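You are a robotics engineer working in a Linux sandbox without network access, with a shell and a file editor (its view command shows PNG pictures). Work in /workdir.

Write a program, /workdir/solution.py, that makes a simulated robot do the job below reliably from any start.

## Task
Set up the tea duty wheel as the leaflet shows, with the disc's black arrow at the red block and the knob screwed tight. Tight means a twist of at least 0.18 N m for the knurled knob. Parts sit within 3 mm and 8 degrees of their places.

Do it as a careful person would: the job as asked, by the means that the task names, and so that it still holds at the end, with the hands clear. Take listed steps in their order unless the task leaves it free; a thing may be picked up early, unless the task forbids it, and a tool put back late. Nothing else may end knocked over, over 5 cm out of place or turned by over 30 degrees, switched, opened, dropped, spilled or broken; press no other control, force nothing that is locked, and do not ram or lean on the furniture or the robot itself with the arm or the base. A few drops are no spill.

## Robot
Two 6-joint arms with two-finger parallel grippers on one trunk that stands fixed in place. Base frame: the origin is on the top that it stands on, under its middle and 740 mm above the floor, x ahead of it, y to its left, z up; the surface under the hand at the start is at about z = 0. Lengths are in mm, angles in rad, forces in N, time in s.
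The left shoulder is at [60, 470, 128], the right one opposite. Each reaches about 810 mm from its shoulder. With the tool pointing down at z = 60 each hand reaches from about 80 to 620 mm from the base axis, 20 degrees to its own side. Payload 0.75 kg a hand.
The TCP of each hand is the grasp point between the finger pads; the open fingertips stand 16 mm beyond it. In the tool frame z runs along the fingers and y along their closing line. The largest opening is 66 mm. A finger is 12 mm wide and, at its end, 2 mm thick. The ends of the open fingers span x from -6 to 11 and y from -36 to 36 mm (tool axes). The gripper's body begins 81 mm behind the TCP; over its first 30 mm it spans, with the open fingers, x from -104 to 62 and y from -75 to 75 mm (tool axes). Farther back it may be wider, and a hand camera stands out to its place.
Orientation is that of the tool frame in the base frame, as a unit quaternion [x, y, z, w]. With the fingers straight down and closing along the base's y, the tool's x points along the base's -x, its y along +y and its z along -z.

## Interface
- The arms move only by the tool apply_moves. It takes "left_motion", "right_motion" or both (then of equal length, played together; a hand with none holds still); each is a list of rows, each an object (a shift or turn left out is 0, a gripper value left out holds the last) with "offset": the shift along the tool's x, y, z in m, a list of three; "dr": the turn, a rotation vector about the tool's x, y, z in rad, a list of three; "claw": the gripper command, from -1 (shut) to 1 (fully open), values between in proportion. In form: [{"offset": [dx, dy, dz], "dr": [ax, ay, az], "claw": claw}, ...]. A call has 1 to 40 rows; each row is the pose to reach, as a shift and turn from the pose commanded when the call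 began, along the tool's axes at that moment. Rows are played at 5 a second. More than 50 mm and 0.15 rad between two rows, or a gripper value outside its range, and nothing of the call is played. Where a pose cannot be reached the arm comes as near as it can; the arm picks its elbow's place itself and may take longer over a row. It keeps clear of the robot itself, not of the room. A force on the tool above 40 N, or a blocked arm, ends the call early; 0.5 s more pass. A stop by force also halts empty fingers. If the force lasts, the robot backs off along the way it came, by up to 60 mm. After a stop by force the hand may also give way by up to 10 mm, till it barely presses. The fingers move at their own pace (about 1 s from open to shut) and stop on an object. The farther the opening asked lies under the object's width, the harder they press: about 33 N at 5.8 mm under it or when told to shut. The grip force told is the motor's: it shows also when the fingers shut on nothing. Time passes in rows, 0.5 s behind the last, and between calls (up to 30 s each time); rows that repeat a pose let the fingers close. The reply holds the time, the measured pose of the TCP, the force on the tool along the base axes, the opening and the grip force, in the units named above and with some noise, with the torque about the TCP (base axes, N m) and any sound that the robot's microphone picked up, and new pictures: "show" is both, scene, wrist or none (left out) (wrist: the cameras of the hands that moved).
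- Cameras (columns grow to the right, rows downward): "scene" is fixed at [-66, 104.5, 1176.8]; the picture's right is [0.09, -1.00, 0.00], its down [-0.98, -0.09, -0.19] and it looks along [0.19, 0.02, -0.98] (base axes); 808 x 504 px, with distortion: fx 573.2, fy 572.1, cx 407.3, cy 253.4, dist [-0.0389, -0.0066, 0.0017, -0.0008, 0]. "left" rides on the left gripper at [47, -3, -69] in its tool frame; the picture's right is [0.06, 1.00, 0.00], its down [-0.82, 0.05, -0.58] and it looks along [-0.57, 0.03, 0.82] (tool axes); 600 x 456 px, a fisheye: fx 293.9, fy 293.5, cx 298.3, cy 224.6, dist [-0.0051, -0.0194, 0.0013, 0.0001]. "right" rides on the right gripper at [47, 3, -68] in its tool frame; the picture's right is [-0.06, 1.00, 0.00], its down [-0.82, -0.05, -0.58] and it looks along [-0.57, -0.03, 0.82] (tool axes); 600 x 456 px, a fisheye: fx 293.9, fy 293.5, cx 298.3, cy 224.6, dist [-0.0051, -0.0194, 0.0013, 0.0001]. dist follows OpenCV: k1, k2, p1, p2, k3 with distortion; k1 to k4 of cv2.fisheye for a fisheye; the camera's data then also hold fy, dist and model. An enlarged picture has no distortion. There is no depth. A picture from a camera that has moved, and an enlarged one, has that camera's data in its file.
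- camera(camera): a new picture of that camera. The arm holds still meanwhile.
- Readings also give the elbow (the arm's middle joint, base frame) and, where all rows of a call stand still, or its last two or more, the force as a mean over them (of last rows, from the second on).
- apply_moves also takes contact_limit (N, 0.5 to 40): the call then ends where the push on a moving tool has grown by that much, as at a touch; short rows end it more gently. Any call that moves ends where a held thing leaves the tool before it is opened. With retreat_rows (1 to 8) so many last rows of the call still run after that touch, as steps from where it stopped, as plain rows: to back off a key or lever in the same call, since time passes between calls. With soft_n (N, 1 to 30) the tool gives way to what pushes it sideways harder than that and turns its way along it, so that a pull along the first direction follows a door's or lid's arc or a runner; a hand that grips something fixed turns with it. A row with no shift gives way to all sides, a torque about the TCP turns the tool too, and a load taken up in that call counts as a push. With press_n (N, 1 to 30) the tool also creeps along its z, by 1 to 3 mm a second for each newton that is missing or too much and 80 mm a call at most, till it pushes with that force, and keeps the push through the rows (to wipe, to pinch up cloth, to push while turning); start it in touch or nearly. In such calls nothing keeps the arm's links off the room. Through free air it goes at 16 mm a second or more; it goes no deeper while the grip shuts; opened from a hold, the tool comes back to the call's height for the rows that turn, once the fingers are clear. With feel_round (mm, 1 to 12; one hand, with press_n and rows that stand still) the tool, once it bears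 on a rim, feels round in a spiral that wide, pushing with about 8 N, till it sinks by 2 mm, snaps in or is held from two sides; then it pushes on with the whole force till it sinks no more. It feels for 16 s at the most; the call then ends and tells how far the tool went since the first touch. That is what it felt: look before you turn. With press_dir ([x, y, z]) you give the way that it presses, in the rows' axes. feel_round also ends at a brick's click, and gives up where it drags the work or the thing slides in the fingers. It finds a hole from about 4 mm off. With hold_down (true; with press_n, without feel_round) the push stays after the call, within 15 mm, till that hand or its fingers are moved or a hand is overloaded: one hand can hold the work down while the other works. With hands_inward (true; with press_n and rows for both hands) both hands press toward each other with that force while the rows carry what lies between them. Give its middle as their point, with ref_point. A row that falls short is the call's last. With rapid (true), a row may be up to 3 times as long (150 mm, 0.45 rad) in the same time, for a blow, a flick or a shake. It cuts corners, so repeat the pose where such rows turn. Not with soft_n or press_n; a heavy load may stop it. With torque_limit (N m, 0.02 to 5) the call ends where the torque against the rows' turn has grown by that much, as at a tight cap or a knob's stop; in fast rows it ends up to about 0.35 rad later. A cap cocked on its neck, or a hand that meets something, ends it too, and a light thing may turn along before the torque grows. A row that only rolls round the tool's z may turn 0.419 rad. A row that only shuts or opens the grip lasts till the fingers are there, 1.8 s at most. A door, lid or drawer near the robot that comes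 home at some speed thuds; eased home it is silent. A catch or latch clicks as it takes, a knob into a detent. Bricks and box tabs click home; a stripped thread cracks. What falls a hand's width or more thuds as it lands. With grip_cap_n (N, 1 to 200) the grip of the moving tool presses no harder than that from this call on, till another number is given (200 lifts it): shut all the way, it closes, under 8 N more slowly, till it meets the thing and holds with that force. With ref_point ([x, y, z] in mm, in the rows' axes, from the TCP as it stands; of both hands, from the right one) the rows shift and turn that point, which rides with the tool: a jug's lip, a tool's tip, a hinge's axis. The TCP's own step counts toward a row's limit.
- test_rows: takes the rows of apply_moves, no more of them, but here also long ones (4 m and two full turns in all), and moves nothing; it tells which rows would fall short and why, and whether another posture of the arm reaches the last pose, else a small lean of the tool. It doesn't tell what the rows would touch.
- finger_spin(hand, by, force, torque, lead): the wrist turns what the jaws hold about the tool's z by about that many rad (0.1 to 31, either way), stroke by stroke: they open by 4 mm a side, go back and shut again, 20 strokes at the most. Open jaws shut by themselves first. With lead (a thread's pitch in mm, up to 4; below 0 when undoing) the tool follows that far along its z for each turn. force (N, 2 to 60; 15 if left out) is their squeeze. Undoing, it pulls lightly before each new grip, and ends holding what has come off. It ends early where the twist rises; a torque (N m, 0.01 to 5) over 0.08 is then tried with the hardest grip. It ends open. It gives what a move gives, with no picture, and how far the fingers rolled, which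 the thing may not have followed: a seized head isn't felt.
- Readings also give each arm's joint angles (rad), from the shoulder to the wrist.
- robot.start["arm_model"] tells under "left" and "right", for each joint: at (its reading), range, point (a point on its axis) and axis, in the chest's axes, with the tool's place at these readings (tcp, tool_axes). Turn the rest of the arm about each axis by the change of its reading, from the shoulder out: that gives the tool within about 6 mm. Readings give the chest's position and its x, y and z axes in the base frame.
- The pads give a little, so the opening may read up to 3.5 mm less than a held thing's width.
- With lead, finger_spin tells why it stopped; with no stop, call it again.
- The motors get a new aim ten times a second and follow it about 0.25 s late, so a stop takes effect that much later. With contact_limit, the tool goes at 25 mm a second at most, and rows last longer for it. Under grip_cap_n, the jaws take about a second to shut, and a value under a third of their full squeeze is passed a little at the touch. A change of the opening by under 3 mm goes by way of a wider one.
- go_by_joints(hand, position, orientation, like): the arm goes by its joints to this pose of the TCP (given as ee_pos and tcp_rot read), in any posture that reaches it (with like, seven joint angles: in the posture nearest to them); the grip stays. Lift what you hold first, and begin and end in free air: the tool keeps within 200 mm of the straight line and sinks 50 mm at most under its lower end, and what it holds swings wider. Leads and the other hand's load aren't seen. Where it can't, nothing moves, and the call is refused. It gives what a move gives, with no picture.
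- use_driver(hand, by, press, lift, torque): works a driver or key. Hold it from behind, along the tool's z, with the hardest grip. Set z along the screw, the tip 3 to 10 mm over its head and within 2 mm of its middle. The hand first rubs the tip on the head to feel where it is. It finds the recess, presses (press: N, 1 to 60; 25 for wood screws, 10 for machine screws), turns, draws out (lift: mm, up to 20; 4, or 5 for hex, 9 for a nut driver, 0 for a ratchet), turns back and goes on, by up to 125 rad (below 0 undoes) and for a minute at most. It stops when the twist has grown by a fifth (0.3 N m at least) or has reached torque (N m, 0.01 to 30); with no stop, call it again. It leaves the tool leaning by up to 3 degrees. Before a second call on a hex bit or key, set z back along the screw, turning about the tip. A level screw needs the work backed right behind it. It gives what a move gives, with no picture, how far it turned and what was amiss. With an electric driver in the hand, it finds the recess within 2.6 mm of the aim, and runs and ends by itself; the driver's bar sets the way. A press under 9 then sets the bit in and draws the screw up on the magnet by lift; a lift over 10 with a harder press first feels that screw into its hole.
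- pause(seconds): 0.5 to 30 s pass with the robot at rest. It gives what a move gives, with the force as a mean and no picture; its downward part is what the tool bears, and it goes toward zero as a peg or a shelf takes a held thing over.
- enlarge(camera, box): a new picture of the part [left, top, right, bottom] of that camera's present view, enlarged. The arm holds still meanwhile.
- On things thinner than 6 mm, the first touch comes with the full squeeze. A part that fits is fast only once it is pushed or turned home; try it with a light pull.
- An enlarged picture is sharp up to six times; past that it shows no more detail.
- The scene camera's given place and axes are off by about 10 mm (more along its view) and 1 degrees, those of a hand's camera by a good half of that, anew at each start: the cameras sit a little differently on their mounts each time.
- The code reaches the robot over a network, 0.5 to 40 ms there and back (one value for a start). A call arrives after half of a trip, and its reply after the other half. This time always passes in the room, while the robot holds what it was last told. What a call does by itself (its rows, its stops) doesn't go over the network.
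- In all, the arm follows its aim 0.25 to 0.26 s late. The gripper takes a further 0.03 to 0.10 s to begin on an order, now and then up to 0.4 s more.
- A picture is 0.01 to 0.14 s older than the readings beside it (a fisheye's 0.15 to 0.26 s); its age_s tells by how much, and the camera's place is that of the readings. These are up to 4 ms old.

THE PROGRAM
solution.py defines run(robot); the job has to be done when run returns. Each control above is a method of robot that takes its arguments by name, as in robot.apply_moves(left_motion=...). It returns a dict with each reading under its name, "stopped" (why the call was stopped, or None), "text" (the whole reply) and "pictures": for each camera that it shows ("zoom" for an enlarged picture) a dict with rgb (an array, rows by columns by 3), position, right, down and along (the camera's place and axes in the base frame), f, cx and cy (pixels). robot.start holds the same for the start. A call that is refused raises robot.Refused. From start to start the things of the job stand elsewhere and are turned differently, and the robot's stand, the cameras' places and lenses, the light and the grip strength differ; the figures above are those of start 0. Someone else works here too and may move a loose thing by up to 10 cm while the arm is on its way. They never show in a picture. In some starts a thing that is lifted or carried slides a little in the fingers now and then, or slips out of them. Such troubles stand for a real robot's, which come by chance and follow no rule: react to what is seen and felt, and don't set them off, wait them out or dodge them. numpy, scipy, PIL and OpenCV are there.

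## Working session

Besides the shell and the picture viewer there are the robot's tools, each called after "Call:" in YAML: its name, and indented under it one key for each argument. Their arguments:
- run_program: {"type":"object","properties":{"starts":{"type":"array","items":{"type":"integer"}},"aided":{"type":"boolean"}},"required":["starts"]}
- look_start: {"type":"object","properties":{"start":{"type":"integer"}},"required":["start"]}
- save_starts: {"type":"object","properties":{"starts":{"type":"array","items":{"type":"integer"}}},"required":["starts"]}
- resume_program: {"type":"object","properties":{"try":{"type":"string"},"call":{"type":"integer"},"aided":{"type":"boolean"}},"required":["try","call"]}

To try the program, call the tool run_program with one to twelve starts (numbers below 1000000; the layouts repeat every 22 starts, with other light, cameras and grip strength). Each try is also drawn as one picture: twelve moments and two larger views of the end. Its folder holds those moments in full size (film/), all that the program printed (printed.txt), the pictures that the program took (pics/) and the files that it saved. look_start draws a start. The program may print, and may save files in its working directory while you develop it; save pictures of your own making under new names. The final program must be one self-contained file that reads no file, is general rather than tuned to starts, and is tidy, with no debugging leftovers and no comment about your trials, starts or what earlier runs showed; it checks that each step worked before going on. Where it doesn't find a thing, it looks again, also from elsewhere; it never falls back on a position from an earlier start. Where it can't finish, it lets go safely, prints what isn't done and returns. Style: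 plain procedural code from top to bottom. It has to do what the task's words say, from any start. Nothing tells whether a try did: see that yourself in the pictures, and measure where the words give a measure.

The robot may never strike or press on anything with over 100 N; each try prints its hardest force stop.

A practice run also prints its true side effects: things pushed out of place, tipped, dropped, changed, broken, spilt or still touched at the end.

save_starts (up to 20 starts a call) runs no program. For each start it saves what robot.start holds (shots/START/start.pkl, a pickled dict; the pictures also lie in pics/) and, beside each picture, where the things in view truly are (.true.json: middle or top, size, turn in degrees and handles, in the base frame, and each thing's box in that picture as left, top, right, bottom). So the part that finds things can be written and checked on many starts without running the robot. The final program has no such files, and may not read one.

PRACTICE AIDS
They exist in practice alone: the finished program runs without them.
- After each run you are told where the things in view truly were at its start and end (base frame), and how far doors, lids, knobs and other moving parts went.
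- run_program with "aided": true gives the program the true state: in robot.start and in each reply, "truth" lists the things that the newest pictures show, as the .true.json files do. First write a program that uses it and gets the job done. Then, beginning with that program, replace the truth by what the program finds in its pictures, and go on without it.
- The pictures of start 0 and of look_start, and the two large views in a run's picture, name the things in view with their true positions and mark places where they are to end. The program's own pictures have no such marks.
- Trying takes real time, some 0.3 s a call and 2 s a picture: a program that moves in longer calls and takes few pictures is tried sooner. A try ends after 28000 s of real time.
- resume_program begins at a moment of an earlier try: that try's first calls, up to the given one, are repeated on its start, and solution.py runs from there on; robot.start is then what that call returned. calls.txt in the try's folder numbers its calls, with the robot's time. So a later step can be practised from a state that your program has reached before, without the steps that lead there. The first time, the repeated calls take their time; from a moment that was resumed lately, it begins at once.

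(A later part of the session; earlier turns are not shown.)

```bash
cd /workdir; cat runs/037_start183/dbg.txt | tail -60; cat dev/x_stuck.py
```

```text
[0] time: 626.6
left_ee_pos: [233.6, 248.2, 73.4]
left_tcp_rot: [0.43, 0.827, -0.156, 0.327]
left_ft_force: [6.6, 3.0, -9.0]
left_wrist_torque: [-1.24, 1.23, 1.67]
left_gripper_width: 66.0
left_gripper_force: 0.2
left_joint angles: [0.89, -0.435, 0.0, 2.756, -2.854, -0.084, 2.794]
left_elbow: [14.1, 526.0, 425.0]
left hand out of reach, approached as far as the arm can: row 20 (row 20: joint 4 at its end (1 is at the shoulder); short by 4.0 mm and 0.017 rad)
right_ee_pos: [285.0, -390.3, 295.1]
right_tcp_rot: [-0.204, 0.979, 0.024, -0.002]
right_ft_force: [0.2, -0.6, 0.2]
right_wrist_torque: [-0.01, 0.0, 0.01]
right_gripper_width: 66.0
right_gripper_force: 0.0
right_joint angles: [0.3, -0.374, 0.0, 1.724, 0.049, 1.791, -0.101]
right_elbow: [8.0, -485.9, 428.9]
left joints allow a turn about the tool's z of: [5.934, -0.175]
chest position: [0.1, -0.0, 128.0]
chest axes: [[1.0, 0.0, 0.0], [0.0
[1] start [ 0.89 -0.44  0.    2.75 -2.85 -0.08  2.79] mine [ 0.89 -0.44  2.76  0.27  0.08 -0.33] [233.7 248.1  73.6] axis [ 0.41 -0.54 -0.74]
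[4] True
[4] left hand would fall short: (row 12: joint 4, 6 at its end (1 is at the shoulder); short by 13.0 mm and 0.087 rad; another posture of the arm reaches the last pose)
[4] left hand would fall short: (row 12: joint 4, 6 at its end (1 is at the shoulder); short by 13.0 mm and 0.087 rad; another posture of the arm reaches the last pose)
[4] left hand would fall short: (row 11: joint 4 at its end (1 is at the shoulder); short by 10.0 mm and 0.07 rad; another posture of the arm reaches the last pose)
[5] STOPPED apply_moves stopped in row 2 (left hand): the arm was blocked; the commanded pose is now the measured one
[5] PRINT the left arm stopped: stopped in row 2 (left hand): the arm was blocked; the commanded pose is now the measured one
[6] recovered [ 0.89 -0.45  0.    2.75 -2.85 -0.09  2.79] mine [ 0.89 -0.45  2.76  0.3   0.09 -0.36] [232.4 247.6  76.6] axis [ 0.41 -0.55 -0.73]
[9] True
[11] 4, -0.248, 0.0, 1.813, -0.005, 1.592, 0.054]
left_elbow: [48.9, 482.1, 433.0]
right_ee_pos: [285.0, -390.3, 295.1]
right_tcp_rot: [-0.204, 0.979, 0.024, -0.002]
right_ft_force: [0.2, 0.8, -0.3]
right_wrist_torque: [0.01, -0.01, 0.0]
right_gripper_width: 66.0
right_gripper_force: 0.1
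right_joint angles: [0.3, -0.374, 0.0, 1.724, 0.049, 1.791, -0.101]
right_elbow: [8.0, -485.9, 428.9]
chest position: [0.1, -0.0, 128.0]
chest axes: [[1.0, 0.0, 0.0], [0.0, 1.0, 0.0], [0.0, 0.0, 1.0]]
stops so far: 1
[12] untangled [ 0.84 -0.25  0.    1.81 -0.    1.59  0.05] mine [ 0.84 -0.25  1.81 -0.    1.59  0.05] [248.2 261.1 235.4] axis [-0.01  0.01 -1.  ]
[13] False
[16] parked [ 0.3  -0.35  0.    1.72  0.01  1.78 -0.05] mine [ 0.3  -0.35  1.72  0.01  1.78 -0.05] [294.  396.2 289.3] axis [-0.01 -0.01 -1.  ]
import re as _re
def BODY(robot):
    dbg(robot.start['text'][:900])
    world=resumed(robot,'034_start161','red')
    arm=world.active=world.arms[1];arm.offsets=np.zeros(6);arm.holding=None
    def state(tag):
        r=robot.pause(seconds=.5);take_readings(arm,r);dbg(tag,np.array(r['left_joint angles']),'mine',arm.joints,tool_pose(arm)[:3,3],'axis',tool_pose(arm)[:3,2])
    state('start');lose_aim(arm)
    dbg(route(arm,home_pose(arm)) is None)
    for n,k,r in _LOG[-3:]:dbg(_re.sub(r'row [\d, ]+\(','(',r['text'])[:300])
    recover(arm);state('recovered');dbg(route(arm,home_pose(arm)) is None)
    untangle(arm);dbg(_LOG[-1][2]['text'][-500:]);state('untangled')
    dbg(route(arm,home_pose(arm)) is None);park(arm);state('parked')
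```

```bash
cd /workdir; cat src/b_motion.py
```

```text
# ---------------------------------------------------------------- moving an arm

def lead(arm, joints, directions):
    """How far the soft joints must be aimed beyond these readings, against weight and friction."""
    tool = forward(arm, joints)
    reach = norm((tool[:3, 3] - 200 * tool[:3, 2] - arm.joint_points[0])[:2]) / 1000 - 0.4
    friction = np.array([2, 12 + 30 * reach, 7, 2.5, 3, 3])
    return (0.85 * friction * directions - np.eye(6)[1] * (9 + 56 * reach)) / 1000


def rows_for(arm, aims):
    start, spin, rows = forward(arm, arm.aim), np.zeros(3), []
    for aim in aims:
        step = difference(start, forward(arm, aim))
        spin = min(step[:3], step[:3] - 2 * np.pi * unit(step[:3]), key=lambda option: norm(option - spin))
        rows.append({"dr": spin.tolist(), "offset": (step[3:] / 1000).tolist()})
    return rows


def aims_for(arm, path):
    """The aims that lead the arm through these joint readings, and the ways its joints last turn."""
    aims, previous, directions = [], arm.joints, arm.directions
    for joints in path:
        turning = abs(joints - previous) > SLACK
        directions, previous = np.where(turning, np.sign(joints - previous), directions), np.where(turning, joints, previous)
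        aims.append(joints + arm.extra_lead + lead(arm, joints, directions))
    return aims, directions


def take_readings(arm, reply):
    arm.joints = inverse(arm, read_pose(reply, arm.side))
    arm.opening = reply[arm.side + "_gripper_width"]
    arm.twist = -read_pose(reply, arm.side)[:3, 2] @ reply[arm.side + "_wrist_torque"]


def lose_aim(arm):
    """After a call that ended in its own way, take the aim to be where the arm rests."""
    arm.directions, arm.extra_lead = np.zeros(6), np.zeros(6)
    arm.aim = arm.joints + lead(arm, arm.joints, arm.directions)


def follow(arm, path, touching=False):
    """Move through these joint readings; returns whether they were all in reach.

    A touching move ends at a firm push; a free one corrects later aims.
    """
    aims, arm.directions = aims_for(arm, path)
    steps = [arm.aim]
    for aim in aims:
        change = difference(forward(arm, steps[-1]), forward(arm, aim))
        count = int(max(abs(aim - steps[-1]).max() / 0.125, norm(change[:3]) / 0.13, norm(change[3:]) / 35)) + 1
        steps += list(np.linspace(steps[-1], aim, count + 1)[1:])
    steps = steps[1:] + [steps[-1]] * 3
    limit = {"contact_limit": FIRM_PUSH} if touching else {}
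    for first in range(0, len(steps), 24):
        chunk = steps[first:first + 24]
        reply = arm.robot.apply_moves(**{arm.side + "_motion": rows_for(arm, chunk)}, **limit)
        take_readings(arm, reply)
        arm.aim = chunk[-1]
        if touching and reply["stopped"] and "left the tool" not in reply["stopped"]:
            arm.aim = arm.joints
            break
        if reply["stopped"] or "out of reach" in reply["text"]:
            lose_aim(arm)
            if reply["stopped"]:
                raise Setback(f"the {arm.side} arm stopped: {reply['stopped']}")
            return False
    if not touching:
        arm.extra_lead = arm.extra_lead + (path[-1] - arm.joints) / 2
    return True


def line_path(arm, start, end, stride=8):
    change = difference(start, end)
    count = int(max(norm(change[3:]) / stride, norm(change[:3]) / 0.1)) + 1
    return [joints_for(arm, start @ nudge(change * (step + 1) / count)) for step in range(count)]


def glide(arm, goal, touching=False):
    if not follow(arm, line_path(arm, tool_pose(arm), goal, 3 if touching else 8), touching):
        raise Setback(f"the {arm.side} arm does not reach far enough")


def settle(arm, goal, touching):
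    """Glide to a pose, and once more if the soft joints leave the hand short of it or beyond it."""
    for _ in range(2):
        glide(arm, goal, touching)
        if abs(difference(goal, tool_pose(arm))[5]) < 1:
            break


def rise(arm, height):
    glide(arm, shift(Z * height) @ tool_pose(arm))


def wrist_angle(arm):
    return arm.joints[5] * arm.wrist_sense


def roll(arm, angle, step, **limit):
    """Turn the hand clockwise about its axis; returns whether the twist has reached the limit."""
    count = int(abs(angle) / step) + 1
    rows = [{"dr": [0, 0, float(angle * min(row, count) / count)]} for row in range(1, count + 3)]
    reply = arm.robot.apply_moves(**{arm.side + "_motion": rows}, **limit)
    take_readings(arm, reply)
    arm.aim = arm.aim + np.eye(6)[5] * angle * arm.wrist_sense
    if reply["stopped"] or "out of reach" in reply["text"]:
        arm.aim = arm.joints
        if "torque" not in (reply["stopped"] or ""):
            raise Setback(f"the {arm.side} wrist stopped: {reply['stopped'] or 'out of reach'}")
    return bool(reply["stopped"])


def in_range(arm, tool, least_elbow=0.45):
    joints = joints_for(arm, tool)
    return (joints[2] > least_elbow and (joints > arm.limits[:, 0] + 0.07).all() and (joints < arm.limits[:, 1] - 0.07).all()
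            and abs(joints[3]) < 1.5 and norm(difference(forward(arm, joints + arm.offsets), tool)) < 0.01)


def hand_points(opening):
    """Points on the fingers and on the underside of the gripper's body, in the tool frame."""
    fingers = [[x, side * (opening / 2 + y), z] for side in (-1, 1) for front, back, thickness, z in
               [(9, -2, 2, 16.2), (11, -6, 8, 5), (13, -12, 16, -10), (18, -20, 32, -40)]
               for x in (front, back) for y in (0, thickness)]
    body = [[x, y, -76] for x in (-104, -50, 0, 62) for y in (-60, 0, 60)] + [[0, -75, -76], [0, 75, -76], [55, 0, -58]]
    return np.array(fingers + body, float)


def lifted_clear(arm, tool):
    """The pose, raised if need be until hand and load pass over everything on the table."""
    points, radius = hand_points(arm.opening), 35
    if arm.holding:
        points = np.vstack([points, transform(arm.holding.pose, body_points(arm.holding.name))])
        radius = DISC_RADIUS if arm.holding.name == "disc" else radius
    gap = norm((transform(tool, [FINGER_TIP])[0] - arm.world.base[:3, 3])[:2]) - radius
    floor = np.interp(gap, [17, 42], [100, 66])
    return shift(Z * max(0, floor - transform(tool, points)[:, 2].min())) @ tool


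def sweep_path(arm, start, end):
    """From one pose to another by the joints, over the things on the table."""
    first, last = joints_for(arm, start) + arm.offsets, joints_for(arm, end) + arm.offsets
    count = int(max(norm(end[:3, 3] - start[:3, 3]) / 25, abs(last - first).max() / 0.12)) + 1
    poses = []
    for share in np.linspace(0, 1, count + 1):
        tool = forward(arm, first + (last - first) * share)
        tool[2, 3] = start[2, 3] + (end[2, 3] - start[2, 3]) * share
        poses.append(lifted_clear(arm, tool))
    if not all(in_range(arm, tool, 0.33) for tool in poses[1:]):
        return None
    return line_path(arm, start, poses[0]) + [joints_for(arm, tool) for tool in poses[1:]] + line_path(arm, poses[-1], end)


def home_pose(arm):
    return hand_down([290, 240 * arm.sign, 190], -45 * DEG * arm.sign)


def drawn_in(arm, tool):
    """The pose moved to a middling distance from the shoulder, where the hand can turn clear of the robot's post."""
    reach = (tool[:3, 3] - arm.joint_points[0]) * [1, 1, 0]
    return lifted_clear(arm, shift(290 * unit(reach) - reach) @ tool)


def verdict_on(arm, path):
    """What the robot itself says of this path."""
    aims = aims_for(arm, path)[0]
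    tested = [aims[round(k)] for k in np.linspace(0, len(aims) - 1, min(len(aims), 40))]
    return arm.robot.test_rows(**{arm.side + "_motion": rows_for(arm, tested)})["text"]


def route(arm, goal, beyond=None):
    """A path to the goal, from which the straight way on to a pose beyond is open too; else None."""
    here, ends = tool_pose(arm), [goal] if beyond is None else [goal, beyond]
    if not all(in_range(arm, end) for end in ends):
        return None
    for detour in ([], [home_pose(arm)], [drawn_in(arm, here), drawn_in(arm, goal)]):
        legs = [sweep_path(arm, start, end) for start, end in zip([here] + detour, detour + [goal])]
        if None not in legs:
            verdict = verdict_on(arm, sum(legs, []) + line_path(arm, goal, ends[-1]))
            if "every row is in reach" in verdict:
                return sum(legs, [])
            arm.world.refusals += 1
            if "no clear posture reaches the last pose" in verdict:
                break
    return None


def travel(arm, goals):
    """Go to the first of these poses that can be reached."""
    for goal in goals:
        path = route(arm, goal)
        if path and follow(arm, path):
            return
    raise Setback(f"the {arm.side} arm finds no way to where it should go")


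def park(arm):
    travel(arm, [hand_down([290, y * arm.sign, 290], -20 * DEG * arm.sign) for y in (400, 350)])


def untangle(arm):
    """Where no path of the tool leads out of the arm's posture, go back to the usual one by the joints."""
    follow(arm, line_path(arm, tool_pose(arm), shift(Z * max(0, 190 - tool_pose(arm)[2, 3])) @ tool_pose(arm)))
    joints = joints_for(arm, hand_down([250, 260 * arm.sign, 240], -45 * DEG * arm.sign))
    goal = forward(arm, joints)
    take_readings(arm, arm.robot.go_by_joints(
        hand=arm.side, position=goal[:3, 3].tolist(), orientation=Rotation.from_matrix(goal[:3, :3]).as_quat().tolist(),
        like=np.insert(joints, 2, 0).tolist()))
    lose_aim(arm)


def other_arm(arm):
    return next(other for other in arm.world.arms if other is not arm)


def bring_into_play(arm):
    """Only one arm at a time works over the board."""
    if arm.world.active is not arm:
        park(arm.world.active)
    arm.world.active = arm


def set_opening(arm, opening):
    claw = float(np.clip(2 * opening / WIDEST_OPENING - 1, -1, 1))
    reply = arm.robot.apply_moves(**{arm.side + "_motion": [{"claw": claw}] * 3})
    take_readings(arm, reply)
    arm.shut = opening == 0
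    if reply["stopped"]:
        lose_aim(arm)
```

```bash
cd /workdir; cat src/g_main.py
```

```text
# ---------------------------------------------------------------- turning the parts on the post

def on_post(arm, name, height, wrist):
    """The tool pose that grips the knob or the disc's hub at this height over its seat, with the wrist at this angle."""
    lowest = DISC_FACE + 3 if name == "disc" else 4 - ROUND_PARTS[name][1] / 2
    level = BASE_TOP + seat(name)[2, 3] + lowest + height + FINGER_TIP[2]
    tool = hand_down([*arm.world.base[:2, 3], level], -90 * DEG * arm.sign)
    return tool @ turn(Z * (wrist - joints_for(arm, tool)[5] * arm.wrist_sense))


def come_down(arm, name, tool):
    """Lower the open fingers round a part on the post."""
    set_opening(arm, 2 * ROUND_PARTS[name][0] + 22)
    travel(arm, [lifted_clear(arm, tool)])
    glide(arm, lifted_clear(arm, tool))
    glide(arm, backed_off(tool, 5))


def grip_on_post(arm, name, tool):
    settle(arm, tool, touching=name == "disc")
    set_opening(arm, 0)
    if abs(arm.opening - 2 * ROUND_PARTS[name][0]) > 4:
        raise Setback(f"the fingers did not get hold of the {name}")


def let_go(arm, tool):
    """Take the arm's weight off the post and open the fingers."""
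    glide(arm, shift(-Z * height_over(arm, tool)) @ tool_pose(arm), touching=True)
    set_opening(arm, arm.opening + 22)


def turn_on_post(arm, name, height, angle):
    """Turn the disc or the knob clockwise by an angle."""
    tool = on_post(arm, name, height, -angle / 2)
    come_down(arm, name, tool)
    grip_on_post(arm, name, tool)
    roll(arm, angle, 0.1)
    let_go(arm, tool)
    rise(arm, APPROACH)


def grip_knob(arm, height, depth):
    """Centre the open fingers anew and shut them with the knob this far toward the pads' middle; returns that pose.

    A light push down keeps the base from turning along.
    """
    roll(arm, -WRIST_SWING - wrist_angle(arm), 0.4)
    glide(arm, on_post(arm, "knob", height + 6, -WRIST_SWING))
    arm.world.base = fit_base(arm, arm.world.placed + ["knob"])
    tool = on_post(arm, "knob", height, -WRIST_SWING) @ shift(-X * depth)
    grip_on_post(arm, "knob", tool)
    glide(arm, shift(-Z * 4) @ tool_pose(arm), touching=True)
    return tool


def tighten(arm):
    """Turn on in small steps until the twist is ample or the pads begin to slip; returns the greatest twist felt."""
    greatest = 0
    for _ in range(11):
        roll(arm, 0.07, 0.04)
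        twist = arm.twist - WRIST_FRICTION
        greatest = max(greatest, twist)
        if greatest > 1.55 * TIGHT_TWIST or greatest > max(TIGHT_TWIST, twist + 0.05):
            break
    return greatest


def screw_down(arm, height):
    """Run the knob down in long strokes, then tighten it in short ones; returns whether several have felt it tight."""
    snug, firmness = False, 0
    come_down(arm, "knob", on_post(arm, "knob", height, -WRIST_SWING))
    for _ in range(20):
        tool = grip_knob(arm, height, 2.5 * snug)
        if snug:
            share = tighten(arm) / TIGHT_TWIST
            snug, firmness = share > 0.6, firmness + share * (share > 1)
        else:
            snug = roll(arm, 2 * WRIST_SWING - 1.2, 0.12, torque_limit=0.1)
        height = max(0, height - THREAD_PITCH * (wrist_angle(arm) + WRIST_SWING) / (2 * np.pi))
        let_go(arm, tool)
        if firmness > 3:
            break
    rise(arm, APPROACH)
    return firmness > 3


def fasten(world, height):
    """Work toward a tight knob with the arrow at the red block; returns True once both are seen to hold."""
    arm = world.active
    error = inspect(arm, "disc")
    if error is None:
        raise Setback("the arrow cannot be made out")
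    if world.tight:
        if height < 2.5 and abs(error[2]) < 5.5 * DEG:
            return True
        world.tight, world.drag = False, np.clip(world.drag + error[2], -0.5, 0.5)
        turn_on_post(arm, "knob", height, -3.5)
    elif abs(error[2] + world.drag) > 3 * DEG:
        turn_on_post(arm, "disc", 0, wrap(error[2] + world.drag))
    else:
        world.tight = screw_down(arm, max(height, 0))
    return False


# ---------------------------------------------------------------- the job

def put_aside(arm):
    """Stand the held part on the board: upright if that can be done, else as it hangs in the fingers."""
    world, held = arm.world, arm.holding
    rise(arm, max(0, 110 - tool_pose(arm)[2, 3]))
    spots = free_spots(world, world.arms if held.name in world.taker else [arm], held.name)
    set_down(arm, Z if resting_pose(arm, held.name, held.pose, Z, spots) is not None else -held.pose[2, :3], spots)


def recover(arm):
    """After a setback, end up with an empty, open hand in free air."""
    held = arm.holding
    if held and arm.opening > held.opening - 5:
        try:
            put_aside(arm)
        except Setback as trouble:
            print(f"{held.name}: {trouble}")
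    if arm.holding:
        arm.world.places[held.name], arm.holding = [], None
    if arm.shut:
        set_opening(arm, arm.opening + 12)
    try:
        glide(arm, backed_off(tool_pose(arm), np.clip(125 - tool_pose(arm)[2, 3], 5, 70)))
    except Setback as trouble:
        print(trouble)


def seated(world, name):
    """A part's offset from its seat, if one of two looks finds it there; else None."""
    highest = 12 if name == "knob" else 2.2
    for _ in range(2 if near_seat(world, name) else 0):
        error = inspect(world.active, name)
        if (error is not None and norm(error[3:5]) < 2.5 and -3 < error[5] < highest
                and norm(error[:2] if name == "disc" else error[:3]) < 7 * DEG):
            return error
    return None


def advance(world, name):
    """Do the next thing that a part needs; returns True once it is seen to sit as it should."""
    error = seated(world, name)
    if error is None:
        fetch(world, name)
    elif name == "knob":
        return fasten(world, error[5])
    elif name == "disc" and abs(error[2]) > 3 * DEG:
        turn_on_post(world.active, name, 0, error[2])
    else:
        return True
    return False


def prepare(world, _):
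    park(world.arms[1])
    calibrate(world)
    survey(world)
    return True


def persist(world, step, name, tries):
    """Repeat a step until it reports that it is done."""
    for _ in range(tries):
        try:
            if step(world, name):
                return True
        except (Setback, world.active.robot.Refused) as trouble:
            print(f"{name}: {trouble}")
            recover(world.active)
            if world.refusals >= MOST_REFUSALS:
                break
    return False


def run(robot):
    world = SimpleNamespace(base=shift([210, 0, BASE_TOP]), placed=[], places={}, taker={}, tight=False, drag=0.0,
                            refusals=0, random=np.random.default_rng(0))
    world.arms = [make_arm(robot, side, world) for side in ("right", "left")]
    world.active = world.arms[0]
    if persist(world, prepare, "first look", 3):
        for name in BLOCK_STEPS + POST_STEPS:
            if not persist(world, advance, name, 16):
                break
            world.placed.append(name)
            world.places[name] = []
    try:
        park(world.active)
    except Setback as trouble:
        print(trouble)
    missing = [name for name in BLOCK_STEPS + POST_STEPS if name not in world.placed]
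    print("Not done: " + ", ".join(missing) if missing else "The wheel is set up.")
```

```bash
cd /workdir; cat src/a_head.py; cat src/f_handle.py
```

```text
"""Set up the tea duty wheel: six name blocks, spacer, disc, washer and knob.

Each arm first calibrates itself and its hand camera on the wheel base. Parts are found in the hand
cameras' pictures by fitting their outlines, and are measured again in the fingers before they go in.
Poses are 4 x 4 matrices in the base frame; lengths are in mm.
"""
from itertools import product, takewhile
from types import SimpleNamespace

import cv2
import numpy as np
from numpy.linalg import inv, norm
from scipy.ndimage import gaussian_filter1d
from scipy.optimize import least_squares
from scipy.spatial.transform import Rotation

DEG = np.pi / 180
X, Y, Z = np.eye(3)

# The leaflet: pockets counter-clockwise from the one nearest the robot, and the order of the steps.
POCKET_ORDER = ["red", "yellow", "green", "blue", "purple", "orange"]
BLOCK_STEPS = ["green", "yellow", "red", "orange", "purple", "blue"]
POST_STEPS = ["spacer", "disc", "washer", "knob"]
RINGS = ["spacer", "washer", "knob"]

# The base has its origin in the middle of its top face, a part in the middle of its body.
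BOARD_TOP = 10.0
BASE_TOP = 26.0
BASE_RADIUS = 105.0
BASE_CHAMFER = 2.1
POST_HEIGHT = 49.0
POCKET_CORNERS = np.array([[63.4, -17.6, 0], [94.3, -26.5, 0], [94.3, 26.5, 0], [63.4, 17.6, 0]])
POCKET_MIDDLE = 78.85
POCKET_DEPTH = 8.0
BLOCK_HEIGHT = 25.0
BLOCK_CORNERS = np.array([[x, y, z] for z in (12.5, -11.2) for x, y in [(-26, -15), (26, -15), (17.3, 15), (-17.3, 15)]])
BLOCK_FACES = np.array([[0, 1, 2, 3], [7, 6, 5, 4], [1, 0, 4, 5], [2, 1, 5, 6], [3, 2, 6, 7], [0, 3, 7, 4]])
BLOCK_NORMALS = np.array([Z, -Z, -Y, [0.96, 0.28, 0], Y, [-0.96, 0.28, 0]])
ROUND_PARTS = {"spacer": (16.0, 10.0), "disc": (18.0, 18.0), "washer": (12.0, 9.0), "knob": (12.3, 17.0)}
HOLE_RADIUS = 4.5
KNOB_BOSS = (7.0, 5.0)
DISC_RADIUS = 58.0
DISC_FACE = -3.0
ARROW_CORNERS = np.array([[37.7, -15, DISC_FACE], [56.7, 0, DISC_FACE], [37.7, 15, DISC_FACE]])
THREAD_PITCH = 1.25
LEAFLET_SIDE = 170.0
LEAFLET_TOP = 280.0

# Hue and its tolerance in degrees, and the least saturation; the board's colour is log R/G and log B/G.
COLOURS = {"red": (1, 11, 0.18), "orange": (25, 13, 0.33), "yellow": (56, 16, 0.29), "green": (125, 25, 0.18),
           "blue": (217, 25, 0.17), "purple": (272, 22, 0.22), "washer": (337, 21, 0.12)}
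WOOD_SATURATION = 0.52
BOARD_CHROMA = np.array([-0.27, 0.0])

WIDEST_OPENING = 66.0
FINGER_TIP = np.array([3.0, 0, 16.2])
APPROACH = 45.0
WRIST_SWING = 2.6
TIGHT_TWIST = 0.18
WRIST_FRICTION = 0.04
FIRM_PUSH = 22.0
MOST_REFUSALS = 700
SLACK = np.array([1, 4, 4, 1, 2, 1]) / 1000
JOINTS = [0, 1, 3, 4, 5, 6]


class Setback(Exception):
    """A step went wrong and has to be taken up again."""


# ---------------------------------------------------------------- geometry

def pose(rotation=np.eye(3), position=(0, 0, 0)):
    """A pose, or a stack of poses, from rotation matrices and positions."""
    result = np.zeros(np.broadcast_shapes(np.shape(rotation)[:-2], np.shape(position)[:-1]) + (4, 4))
    result[..., :3, :3] = rotation
    result[..., :3, 3] = position
    result[..., 3, 3] = 1
    return result


def shift(vector):
    return pose(position=vector)


def turn(vector):
    return pose(Rotation.from_rotvec(vector).as_matrix())


def align(start, end):
    """The shortest turn that takes one direction to another."""
    axis = np.cross(start, end)
    return turn(unit(axis) * np.arctan2(norm(axis), start @ end))


def nudge(step):
    """The pose given by a rotation vector followed by a position."""
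    return shift(step[..., 3:]) @ turn(step[..., :3])


def difference(start, end):
    """Rotation vector and position of one pose in the frame of another."""
    change = inv(start) @ end
    return np.r_[Rotation.from_matrix(change[:3, :3]).as_rotvec(), change[:3, 3]]


def transform(frame, points):
    return np.asarray(points) @ np.swapaxes(frame[..., :3, :3], -1, -2) + frame[..., None, :3, 3]


def unit(vectors):
    return vectors / (norm(vectors, axis=-1, keepdims=True) + 1e-9)


def wrap(angle, period=2 * np.pi):
    return (angle + period / 2) % period - period / 2


def heading(frame):
    return np.arctan2(frame[1, 0], frame[0, 0])


def tilt(frame):
    return np.arccos(np.clip(frame[..., 2, 2], -1, 1))


def circle(radius, height, count=16):
    angles = np.arange(count) * 2 * np.pi / count
    return np.c_[radius * np.cos(angles), radius * np.sin(angles), np.full(count, height)]


def hand_down(position, yaw, pitch=0.0, roll=0.0):
    """A tool pose with the fingers down; at zero yaw they close along the base's y."""
    return shift(position) @ turn(Z * yaw) @ turn(Y * (np.pi + pitch)) @ turn(X * roll)


# ---------------------------------------------------------------- kinematics

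def forward(arm, joints, with_jacobian=False):
    frame, points, axes = np.eye(4), [], []
    for point, axis, angle in zip(arm.joint_points, arm.joint_axes, joints - arm.joints_at):
        points.append(transform(frame, [point])[0])
        axes.append(frame[:3, :3] @ axis)
        rotation = cv2.Rodrigues(axis * angle)[0]
        frame = frame @ pose(rotation, point - rotation @ point)
    tool = frame @ arm.tool_at
    if with_jacobian:
        return tool, np.hstack([axes, np.cross(axes, tool[:3, 3] - np.array(points))]).T
    return tool


def inverse(arm, tool):
    """The elbow-up joint angles for a tool pose."""
    wrist = tool[:3, 3] - 200 * tool[:3, 2] - arm.joint_points[0]
    azimuth, yaw = np.arctan2(wrist[1], wrist[0]), np.arctan2(-tool[0, 1], tool[1, 1])
    sense = arm.joint_axes[0, 2]
    joints = np.array([azimuth * sense, 0.3, 1.4, 0, 1.5, (azimuth - yaw) * sense])
    for _ in range(30):
        reached, jacobian = forward(arm, joints, True)
        error = (difference(reached, tool).reshape(2, 3) @ reached[:3, :3].T).ravel()
        step = np.linalg.lstsq(jacobian, error, rcond=None)[0]
        joints += step * min(1, 0.4 / (abs(step).max() + 1e-9))
        if abs(step).max() < 1e-6:
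            break
    return wrap(joints)


def tool_pose(arm):
    """Where the tool truly is: the reading, corrected by the calibrated joint offsets."""
    return forward(arm, arm.joints + arm.offsets)


def joints_for(arm, tool):
    """The joint readings at which the tool truly has this pose."""
    return wrap(inverse(arm, tool) - arm.offsets)


def read_pose(reply, side):
    return pose(Rotation.from_quat(reply[side + "_tcp_rot"]).as_matrix(), reply[side + "_ee_pos"])


def camera_pose(picture):
    axes = np.array([picture["right"], picture["down"], picture["along"]], float).T
    return pose(Rotation.from_matrix(axes).as_matrix(), picture["position"])


def make_arm(robot, side, world):
    start = robot.start
    model, chest = start["arm_model"][side], np.array(start["chest position"])
    tool_axes = Rotation.from_matrix(np.array(model["tool_axes"]).T).as_matrix()
    given_mount = inv(read_pose(start, side)) @ camera_pose(start["pictures"][side])
    arm = SimpleNamespace(
        robot=robot, world=world, side=side, sign=1 if side == "left" else -1,
        joint_points=np.array(model["point"])[JOINTS] + chest, joint_axes=unit(np.array(model["axis"])[JOINTS]),
        joints_at=np.array(model["at"])[JOINTS], limits=np.array(model["range"])[JOINTS],
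        tool_at=pose(tool_axes, model["tcp"] + chest), lens=start["pictures"][side],
        given_mount=given_mount, mount=given_mount, offsets=np.zeros(6), calibrated=False,
        wrist_sense=np.sign(np.array(model["axis"][-1]) @ tool_axes[:, 2]), cast=np.zeros(3, np.float32),
        holding=None, shut=False)
    take_readings(arm, start)
    lose_aim(arm)
    return arm


# ---------------------------------------------------------------- handling the parts

def closeup_of(arm, name, frame):
    return take_closeup(arm, frame[:3, 3], 85 if name == "disc" else 45)


def refit(view, name, frame, spread):
    """Fit a part to one view, from a pose that is nearly right."""
    return fit_pose([view], lambda eye: part_edges(name, eye), frame, (3, 2, 1.4, 1, 0.7), spread)


def pick_up(arm, name, frame, grasp):
    """Take a last look from just above the part, then grip and lift it."""
    if not follow(arm, grasp.path):
        raise Setback("the hand does not get there")
    set_opening(arm, grasp.opening)
    view = closeup_of(arm, name, frame)
    fit = refit(view, name, frame, (0.01, 0.01, 0.01, 3, 3, 3))
    eye = view.camera[:3, 3]
    ray = fit.pose[:3, 3] - eye
    correction = eye + ray * (frame[2, 3] - eye[2]) / ray[2] - frame[:3, 3]
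    if not looks_right([view], name, fit) or norm(correction) > 6:
        raise Setback("it is no longer where it was")
    tool = shift(correction) @ grasp.tool
    glide(arm, backed_off(tool, 22))
    settle(arm, tool, touching=True)
    if difference(tool, tool_pose(arm))[5] < -3:
        raise Setback("the fingers came down on something")
    reached = tool_pose(arm)
    set_opening(arm, 0)
    if not grasp.hold.width * 0.6 < arm.opening < grasp.hold.width + 2:
        raise Setback("the fingers did not get hold of it")
    off_aim = difference(tool, reached)[3:] * [1, 0, 1]
    arm.holding = SimpleNamespace(name=name, pose=shift(-off_aim) @ grasp.hold.pose, opening=arm.opening)
    glide(arm, backed_off(reached, 30) if reached[2, 2] > -0.9 else shift(Z * 30) @ reached)


def measure_hold(arm):
    """Find how the part sits in the fingers now."""
    held = arm.holding
    view = closeup_of(arm, held.name, tool_pose(arm) @ held.pose)
    if arm.opening < held.opening - 5:
        raise Setback("it has slipped out of the fingers")
    expected = view.tool @ held.pose
    spread = np.r_[0.02 + 0.2 * abs(held.pose[1, :3]), 3, 3, 3]
    fit = refit(view, held.name, expected, spread)
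    if fit.share < 0.85:
        slides = np.array([[0, pitch * DEG, 0, x, 0, z] for pitch, x, z in
                           product(range(-24, 25, 4), range(-10, 11, 2), range(-4, 11, 2))])
        frames = view.tool @ shift(FINGER_TIP) @ nudge(slides) @ shift(-FINGER_TIP) @ held.pose
        edges = part_edges(held.name, (inv(expected) @ view.camera)[:3, 3])[::2]
        frames = hunt([view], edges, frames, (1.2,))
        fit = max([fit] + [refit(view, held.name, frame, spread) for frame in frames[:8]],
                  key=lambda fit: fit.score - 2 * norm(difference(expected, fit.pose) * [30, 30, 30, 1, 1, 1]))
    if fit.share < 0.4:
        raise Setback("it cannot be made out in the fingers")
    held.pose = inv(view.tool) @ fit.pose @ turn(Z * (field_turn([view], fit.pose) if held.name == "disc" else 0))


def without_post(view, world, radius=4, foot=0, top=POST_HEIGHT):
    return without(view, [transform(world.base, np.vstack([circle(radius, foot), circle(radius, top)]))])


def fit_base(arm, placed):
    """The base's pose as seen from where the hand is, with these parts on it."""
    world = arm.world
    view = take_view(arm)
    if arm.holding:
        view = without(view, [transform(view.tool @ arm.holding.pose, body_points(arm.holding.name))])
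    level = shift([*world.base[:2, 3], BASE_TOP]) @ turn(Z * heading(world.base))
    fit = fit_pose([without_post(view, world)], lambda eye: base_edges(eye, placed), level, (4, 2.5, 1.5, 1.2),
                   (0.002, 0.002, 0.1, 20, 20, 0.5))
    if fit.share < 0.55:
        fit = hunt_base(view, level[:3, 3], [110, 110, 5], heading(level), placed)
    if fit.share < 0.55 or fit.count < 25:
        raise Setback("the wheel base cannot be made out")
    return fit.pose


def hover(arm, tool):
    """Go near the tool pose, to where the hand camera sees the wheel past the held part."""
    inward = unit((arm.joint_points[0] - tool[:3, 3]) * [1, 1, 0])
    steps = [inward * nearer - tool[:3, 0] * [1, 1, 0] * back for nearer in (0, 30, 60) for back in (42, 20)]
    goals = [lifted_clear(arm, shift(step + Z * 42) @ tool) for step in steps]
    travel(arm, [goal for goal in goals if in_range(arm, goal, 0.5)] + goals)


def height_over(arm, tool):
    return tool_pose(arm)[2, 3] - tool[2, 3]


def seated_pose(arm):
    held = arm.holding
    if np.pi - tilt(held.pose) > (12 if held.name == "knob" else 38) * DEG:
        raise Setback("it has turned in the fingers")
    tool = reachable_seat(arm, held.name, held.pose, 0.45)
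    if tool is None:
        arm.world.taker[held.name] = other_arm(arm)
        raise Setback("it cannot be brought to its place as it is held")
    return tool


def bring_over_seat(arm):
    """Find the base and bring the held part over its pocket or the post; returns the pose it is to have."""
    world, name = arm.world, arm.holding.name
    hover(arm, seated_pose(arm))
    measure_hold(arm)
    if name != "disc":
        world.base = fit_base(arm, world.placed)
    tool = seated_pose(arm)
    above = shift(Z * (entry_depth(name) + 14)) @ tool
    if norm((above - tool_pose(arm))[:2, 3]) > 90:
        travel(arm, [lifted_clear(arm, above)])
    else:
        glide(arm, shift(Z * max(0, height_over(arm, above))) @ above)
    glide(arm, above)
    return tool @ arm.holding.pose


def release(arm):
    """Open the fingers a little and draw them back."""
    set_opening(arm, min(arm.opening + 12, WIDEST_OPENING))
    arm.world.places[arm.holding.name] = [(tool_pose(arm) @ arm.holding.pose)[:3, 3]]
    arm.holding = None
    glide(arm, backed_off(tool_pose(arm), APPROACH))


def has_entered(arm, place):
    """Whether the held part is below the mouth of its seat. The knob sinks so little that a slide must be ruled out."""
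    name = arm.holding.name
    if name == "knob":
        measure_hold(arm)
    height = (tool_pose(arm) @ arm.holding.pose - place)[2, 3]
    return height < entry_depth(name) - (2.3 if name == "knob" else 3.5)


def enter(arm):
    """Lower the held part until it has entered; where it catches, lift it and aim anew, then a little aside."""
    depth = entry_depth(arm.holding.name)
    for miss in [np.zeros(3)] * 2 + list(circle(1.5, 0, 5)) + list(circle(3, 0, 8)):
        place = bring_over_seat(arm)
        measure_hold(arm)
        tool = shift(miss) @ place @ inv(arm.holding.pose)
        for height in (8, 3):
            glide(arm, shift(Z * (depth + height)) @ tool)
        for push in (6, 9):
            glide(arm, shift(Z * (depth - push)) @ tool, touching=True)
            if has_entered(arm, place):
                return tool
        glide(arm, shift(Z * (depth + 14)) @ tool)
    raise Setback("it does not go in")


def put_in_place(arm):
    """Lower the held part into its pocket or over the post, and let go of it there."""
    name = arm.holding.name
    tool = enter(arm)
    if name == "knob":
        roll(arm, WRIST_SWING - wrist_angle(arm), 0.2, torque_limit=0.15)
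    else:
        for push in (0.5, 3, 6):
            if height_over(arm, tool) > 1:
                glide(arm, shift(-Z * push) @ tool, touching=True)
        if height_over(arm, tool) > 3:
            raise Setback("it sticks on the way down")
    release(arm)


def set_down(arm, up, spots):
    """Stand the held part on the board."""
    tool = resting_pose(arm, arm.holding.name, arm.holding.pose, up, spots)
    if tool is None:
        raise Setback("there is no place to set it down")
    travel(arm, [shift(Z * 40) @ tool])
    glide(arm, shift(Z * 8) @ tool)
    glide(arm, shift(-Z * 2) @ tool, touching=True)
    release(arm)


def inspect(arm, name):
    """How far a part on the wheel is from its seat, as rotation vector and shift; None if it is not seen there."""
    world, views, bases = arm.world, [], []
    for view in look_at(arm, name, (world.base @ seat(name))[:3, 3]):
        views.append(view)
        bases.append(fit_base(arm, list({*world.placed, name})))
    world.base = bases[0] @ nudge(difference(*bases) / 2)
    if name == "disc":
        views = [without_post(view, world, 13, seat("washer")[2, 3] - 4, POST_HEIGHT + 13) for view in views]
    elif name != "knob":
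        views = [without_post(view, world) for view in views]
    views = [SimpleNamespace(**{**vars(view), "camera": inv(world.base) @ view.camera}) for view in views]
    fits = [fit_pose(views, lambda eye: seated_edges(name, eye), shift(Z * height) @ seat(name), (3, 2, 1.4, 1, 0.7),
                     freedom(name, 0.1)) for height in (0, 4, 8)]
    fit = max(fits, key=lambda fit: fit.score)
    error = difference(seat(name), fit.pose)
    bearing = arrow_bearing(views, fit.pose) if name == "disc" else 0.0
    if bearing is None or not looks_right(views, name, fit):
        return None
    error[2] = 0 if name in RINGS else wrap(error[2] + bearing)
    return error


def fetch(world, name):
    """Find a part and put it in its place, or set it down where it can be taken better."""
    arm, frame = locate(world, name)
    if name == "knob" and near_seat(world, name) and tilt(frame) < 10 * DEG:
        return
    if name == "disc":
        travel(arm, look_poses(arm, world.base[:3, 3] + Z * 20))
        world.base = fit_base(arm, world.placed)
    grasp, rest = plan_move(arm, name, frame)
    pick_up(arm, name, frame, grasp)
    if rest:
        measure_hold(arm)
        set_down(arm, rest.up, rest.spots)
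    else:
        put_in_place(arm)


def near_seat(world, name):
    """Whether the part was last seen or let go at its place on the wheel."""
    return any(norm((place - (world.base @ seat(name))[:3, 3])[:2]) < 7 for place in world.places[name][:1])
```

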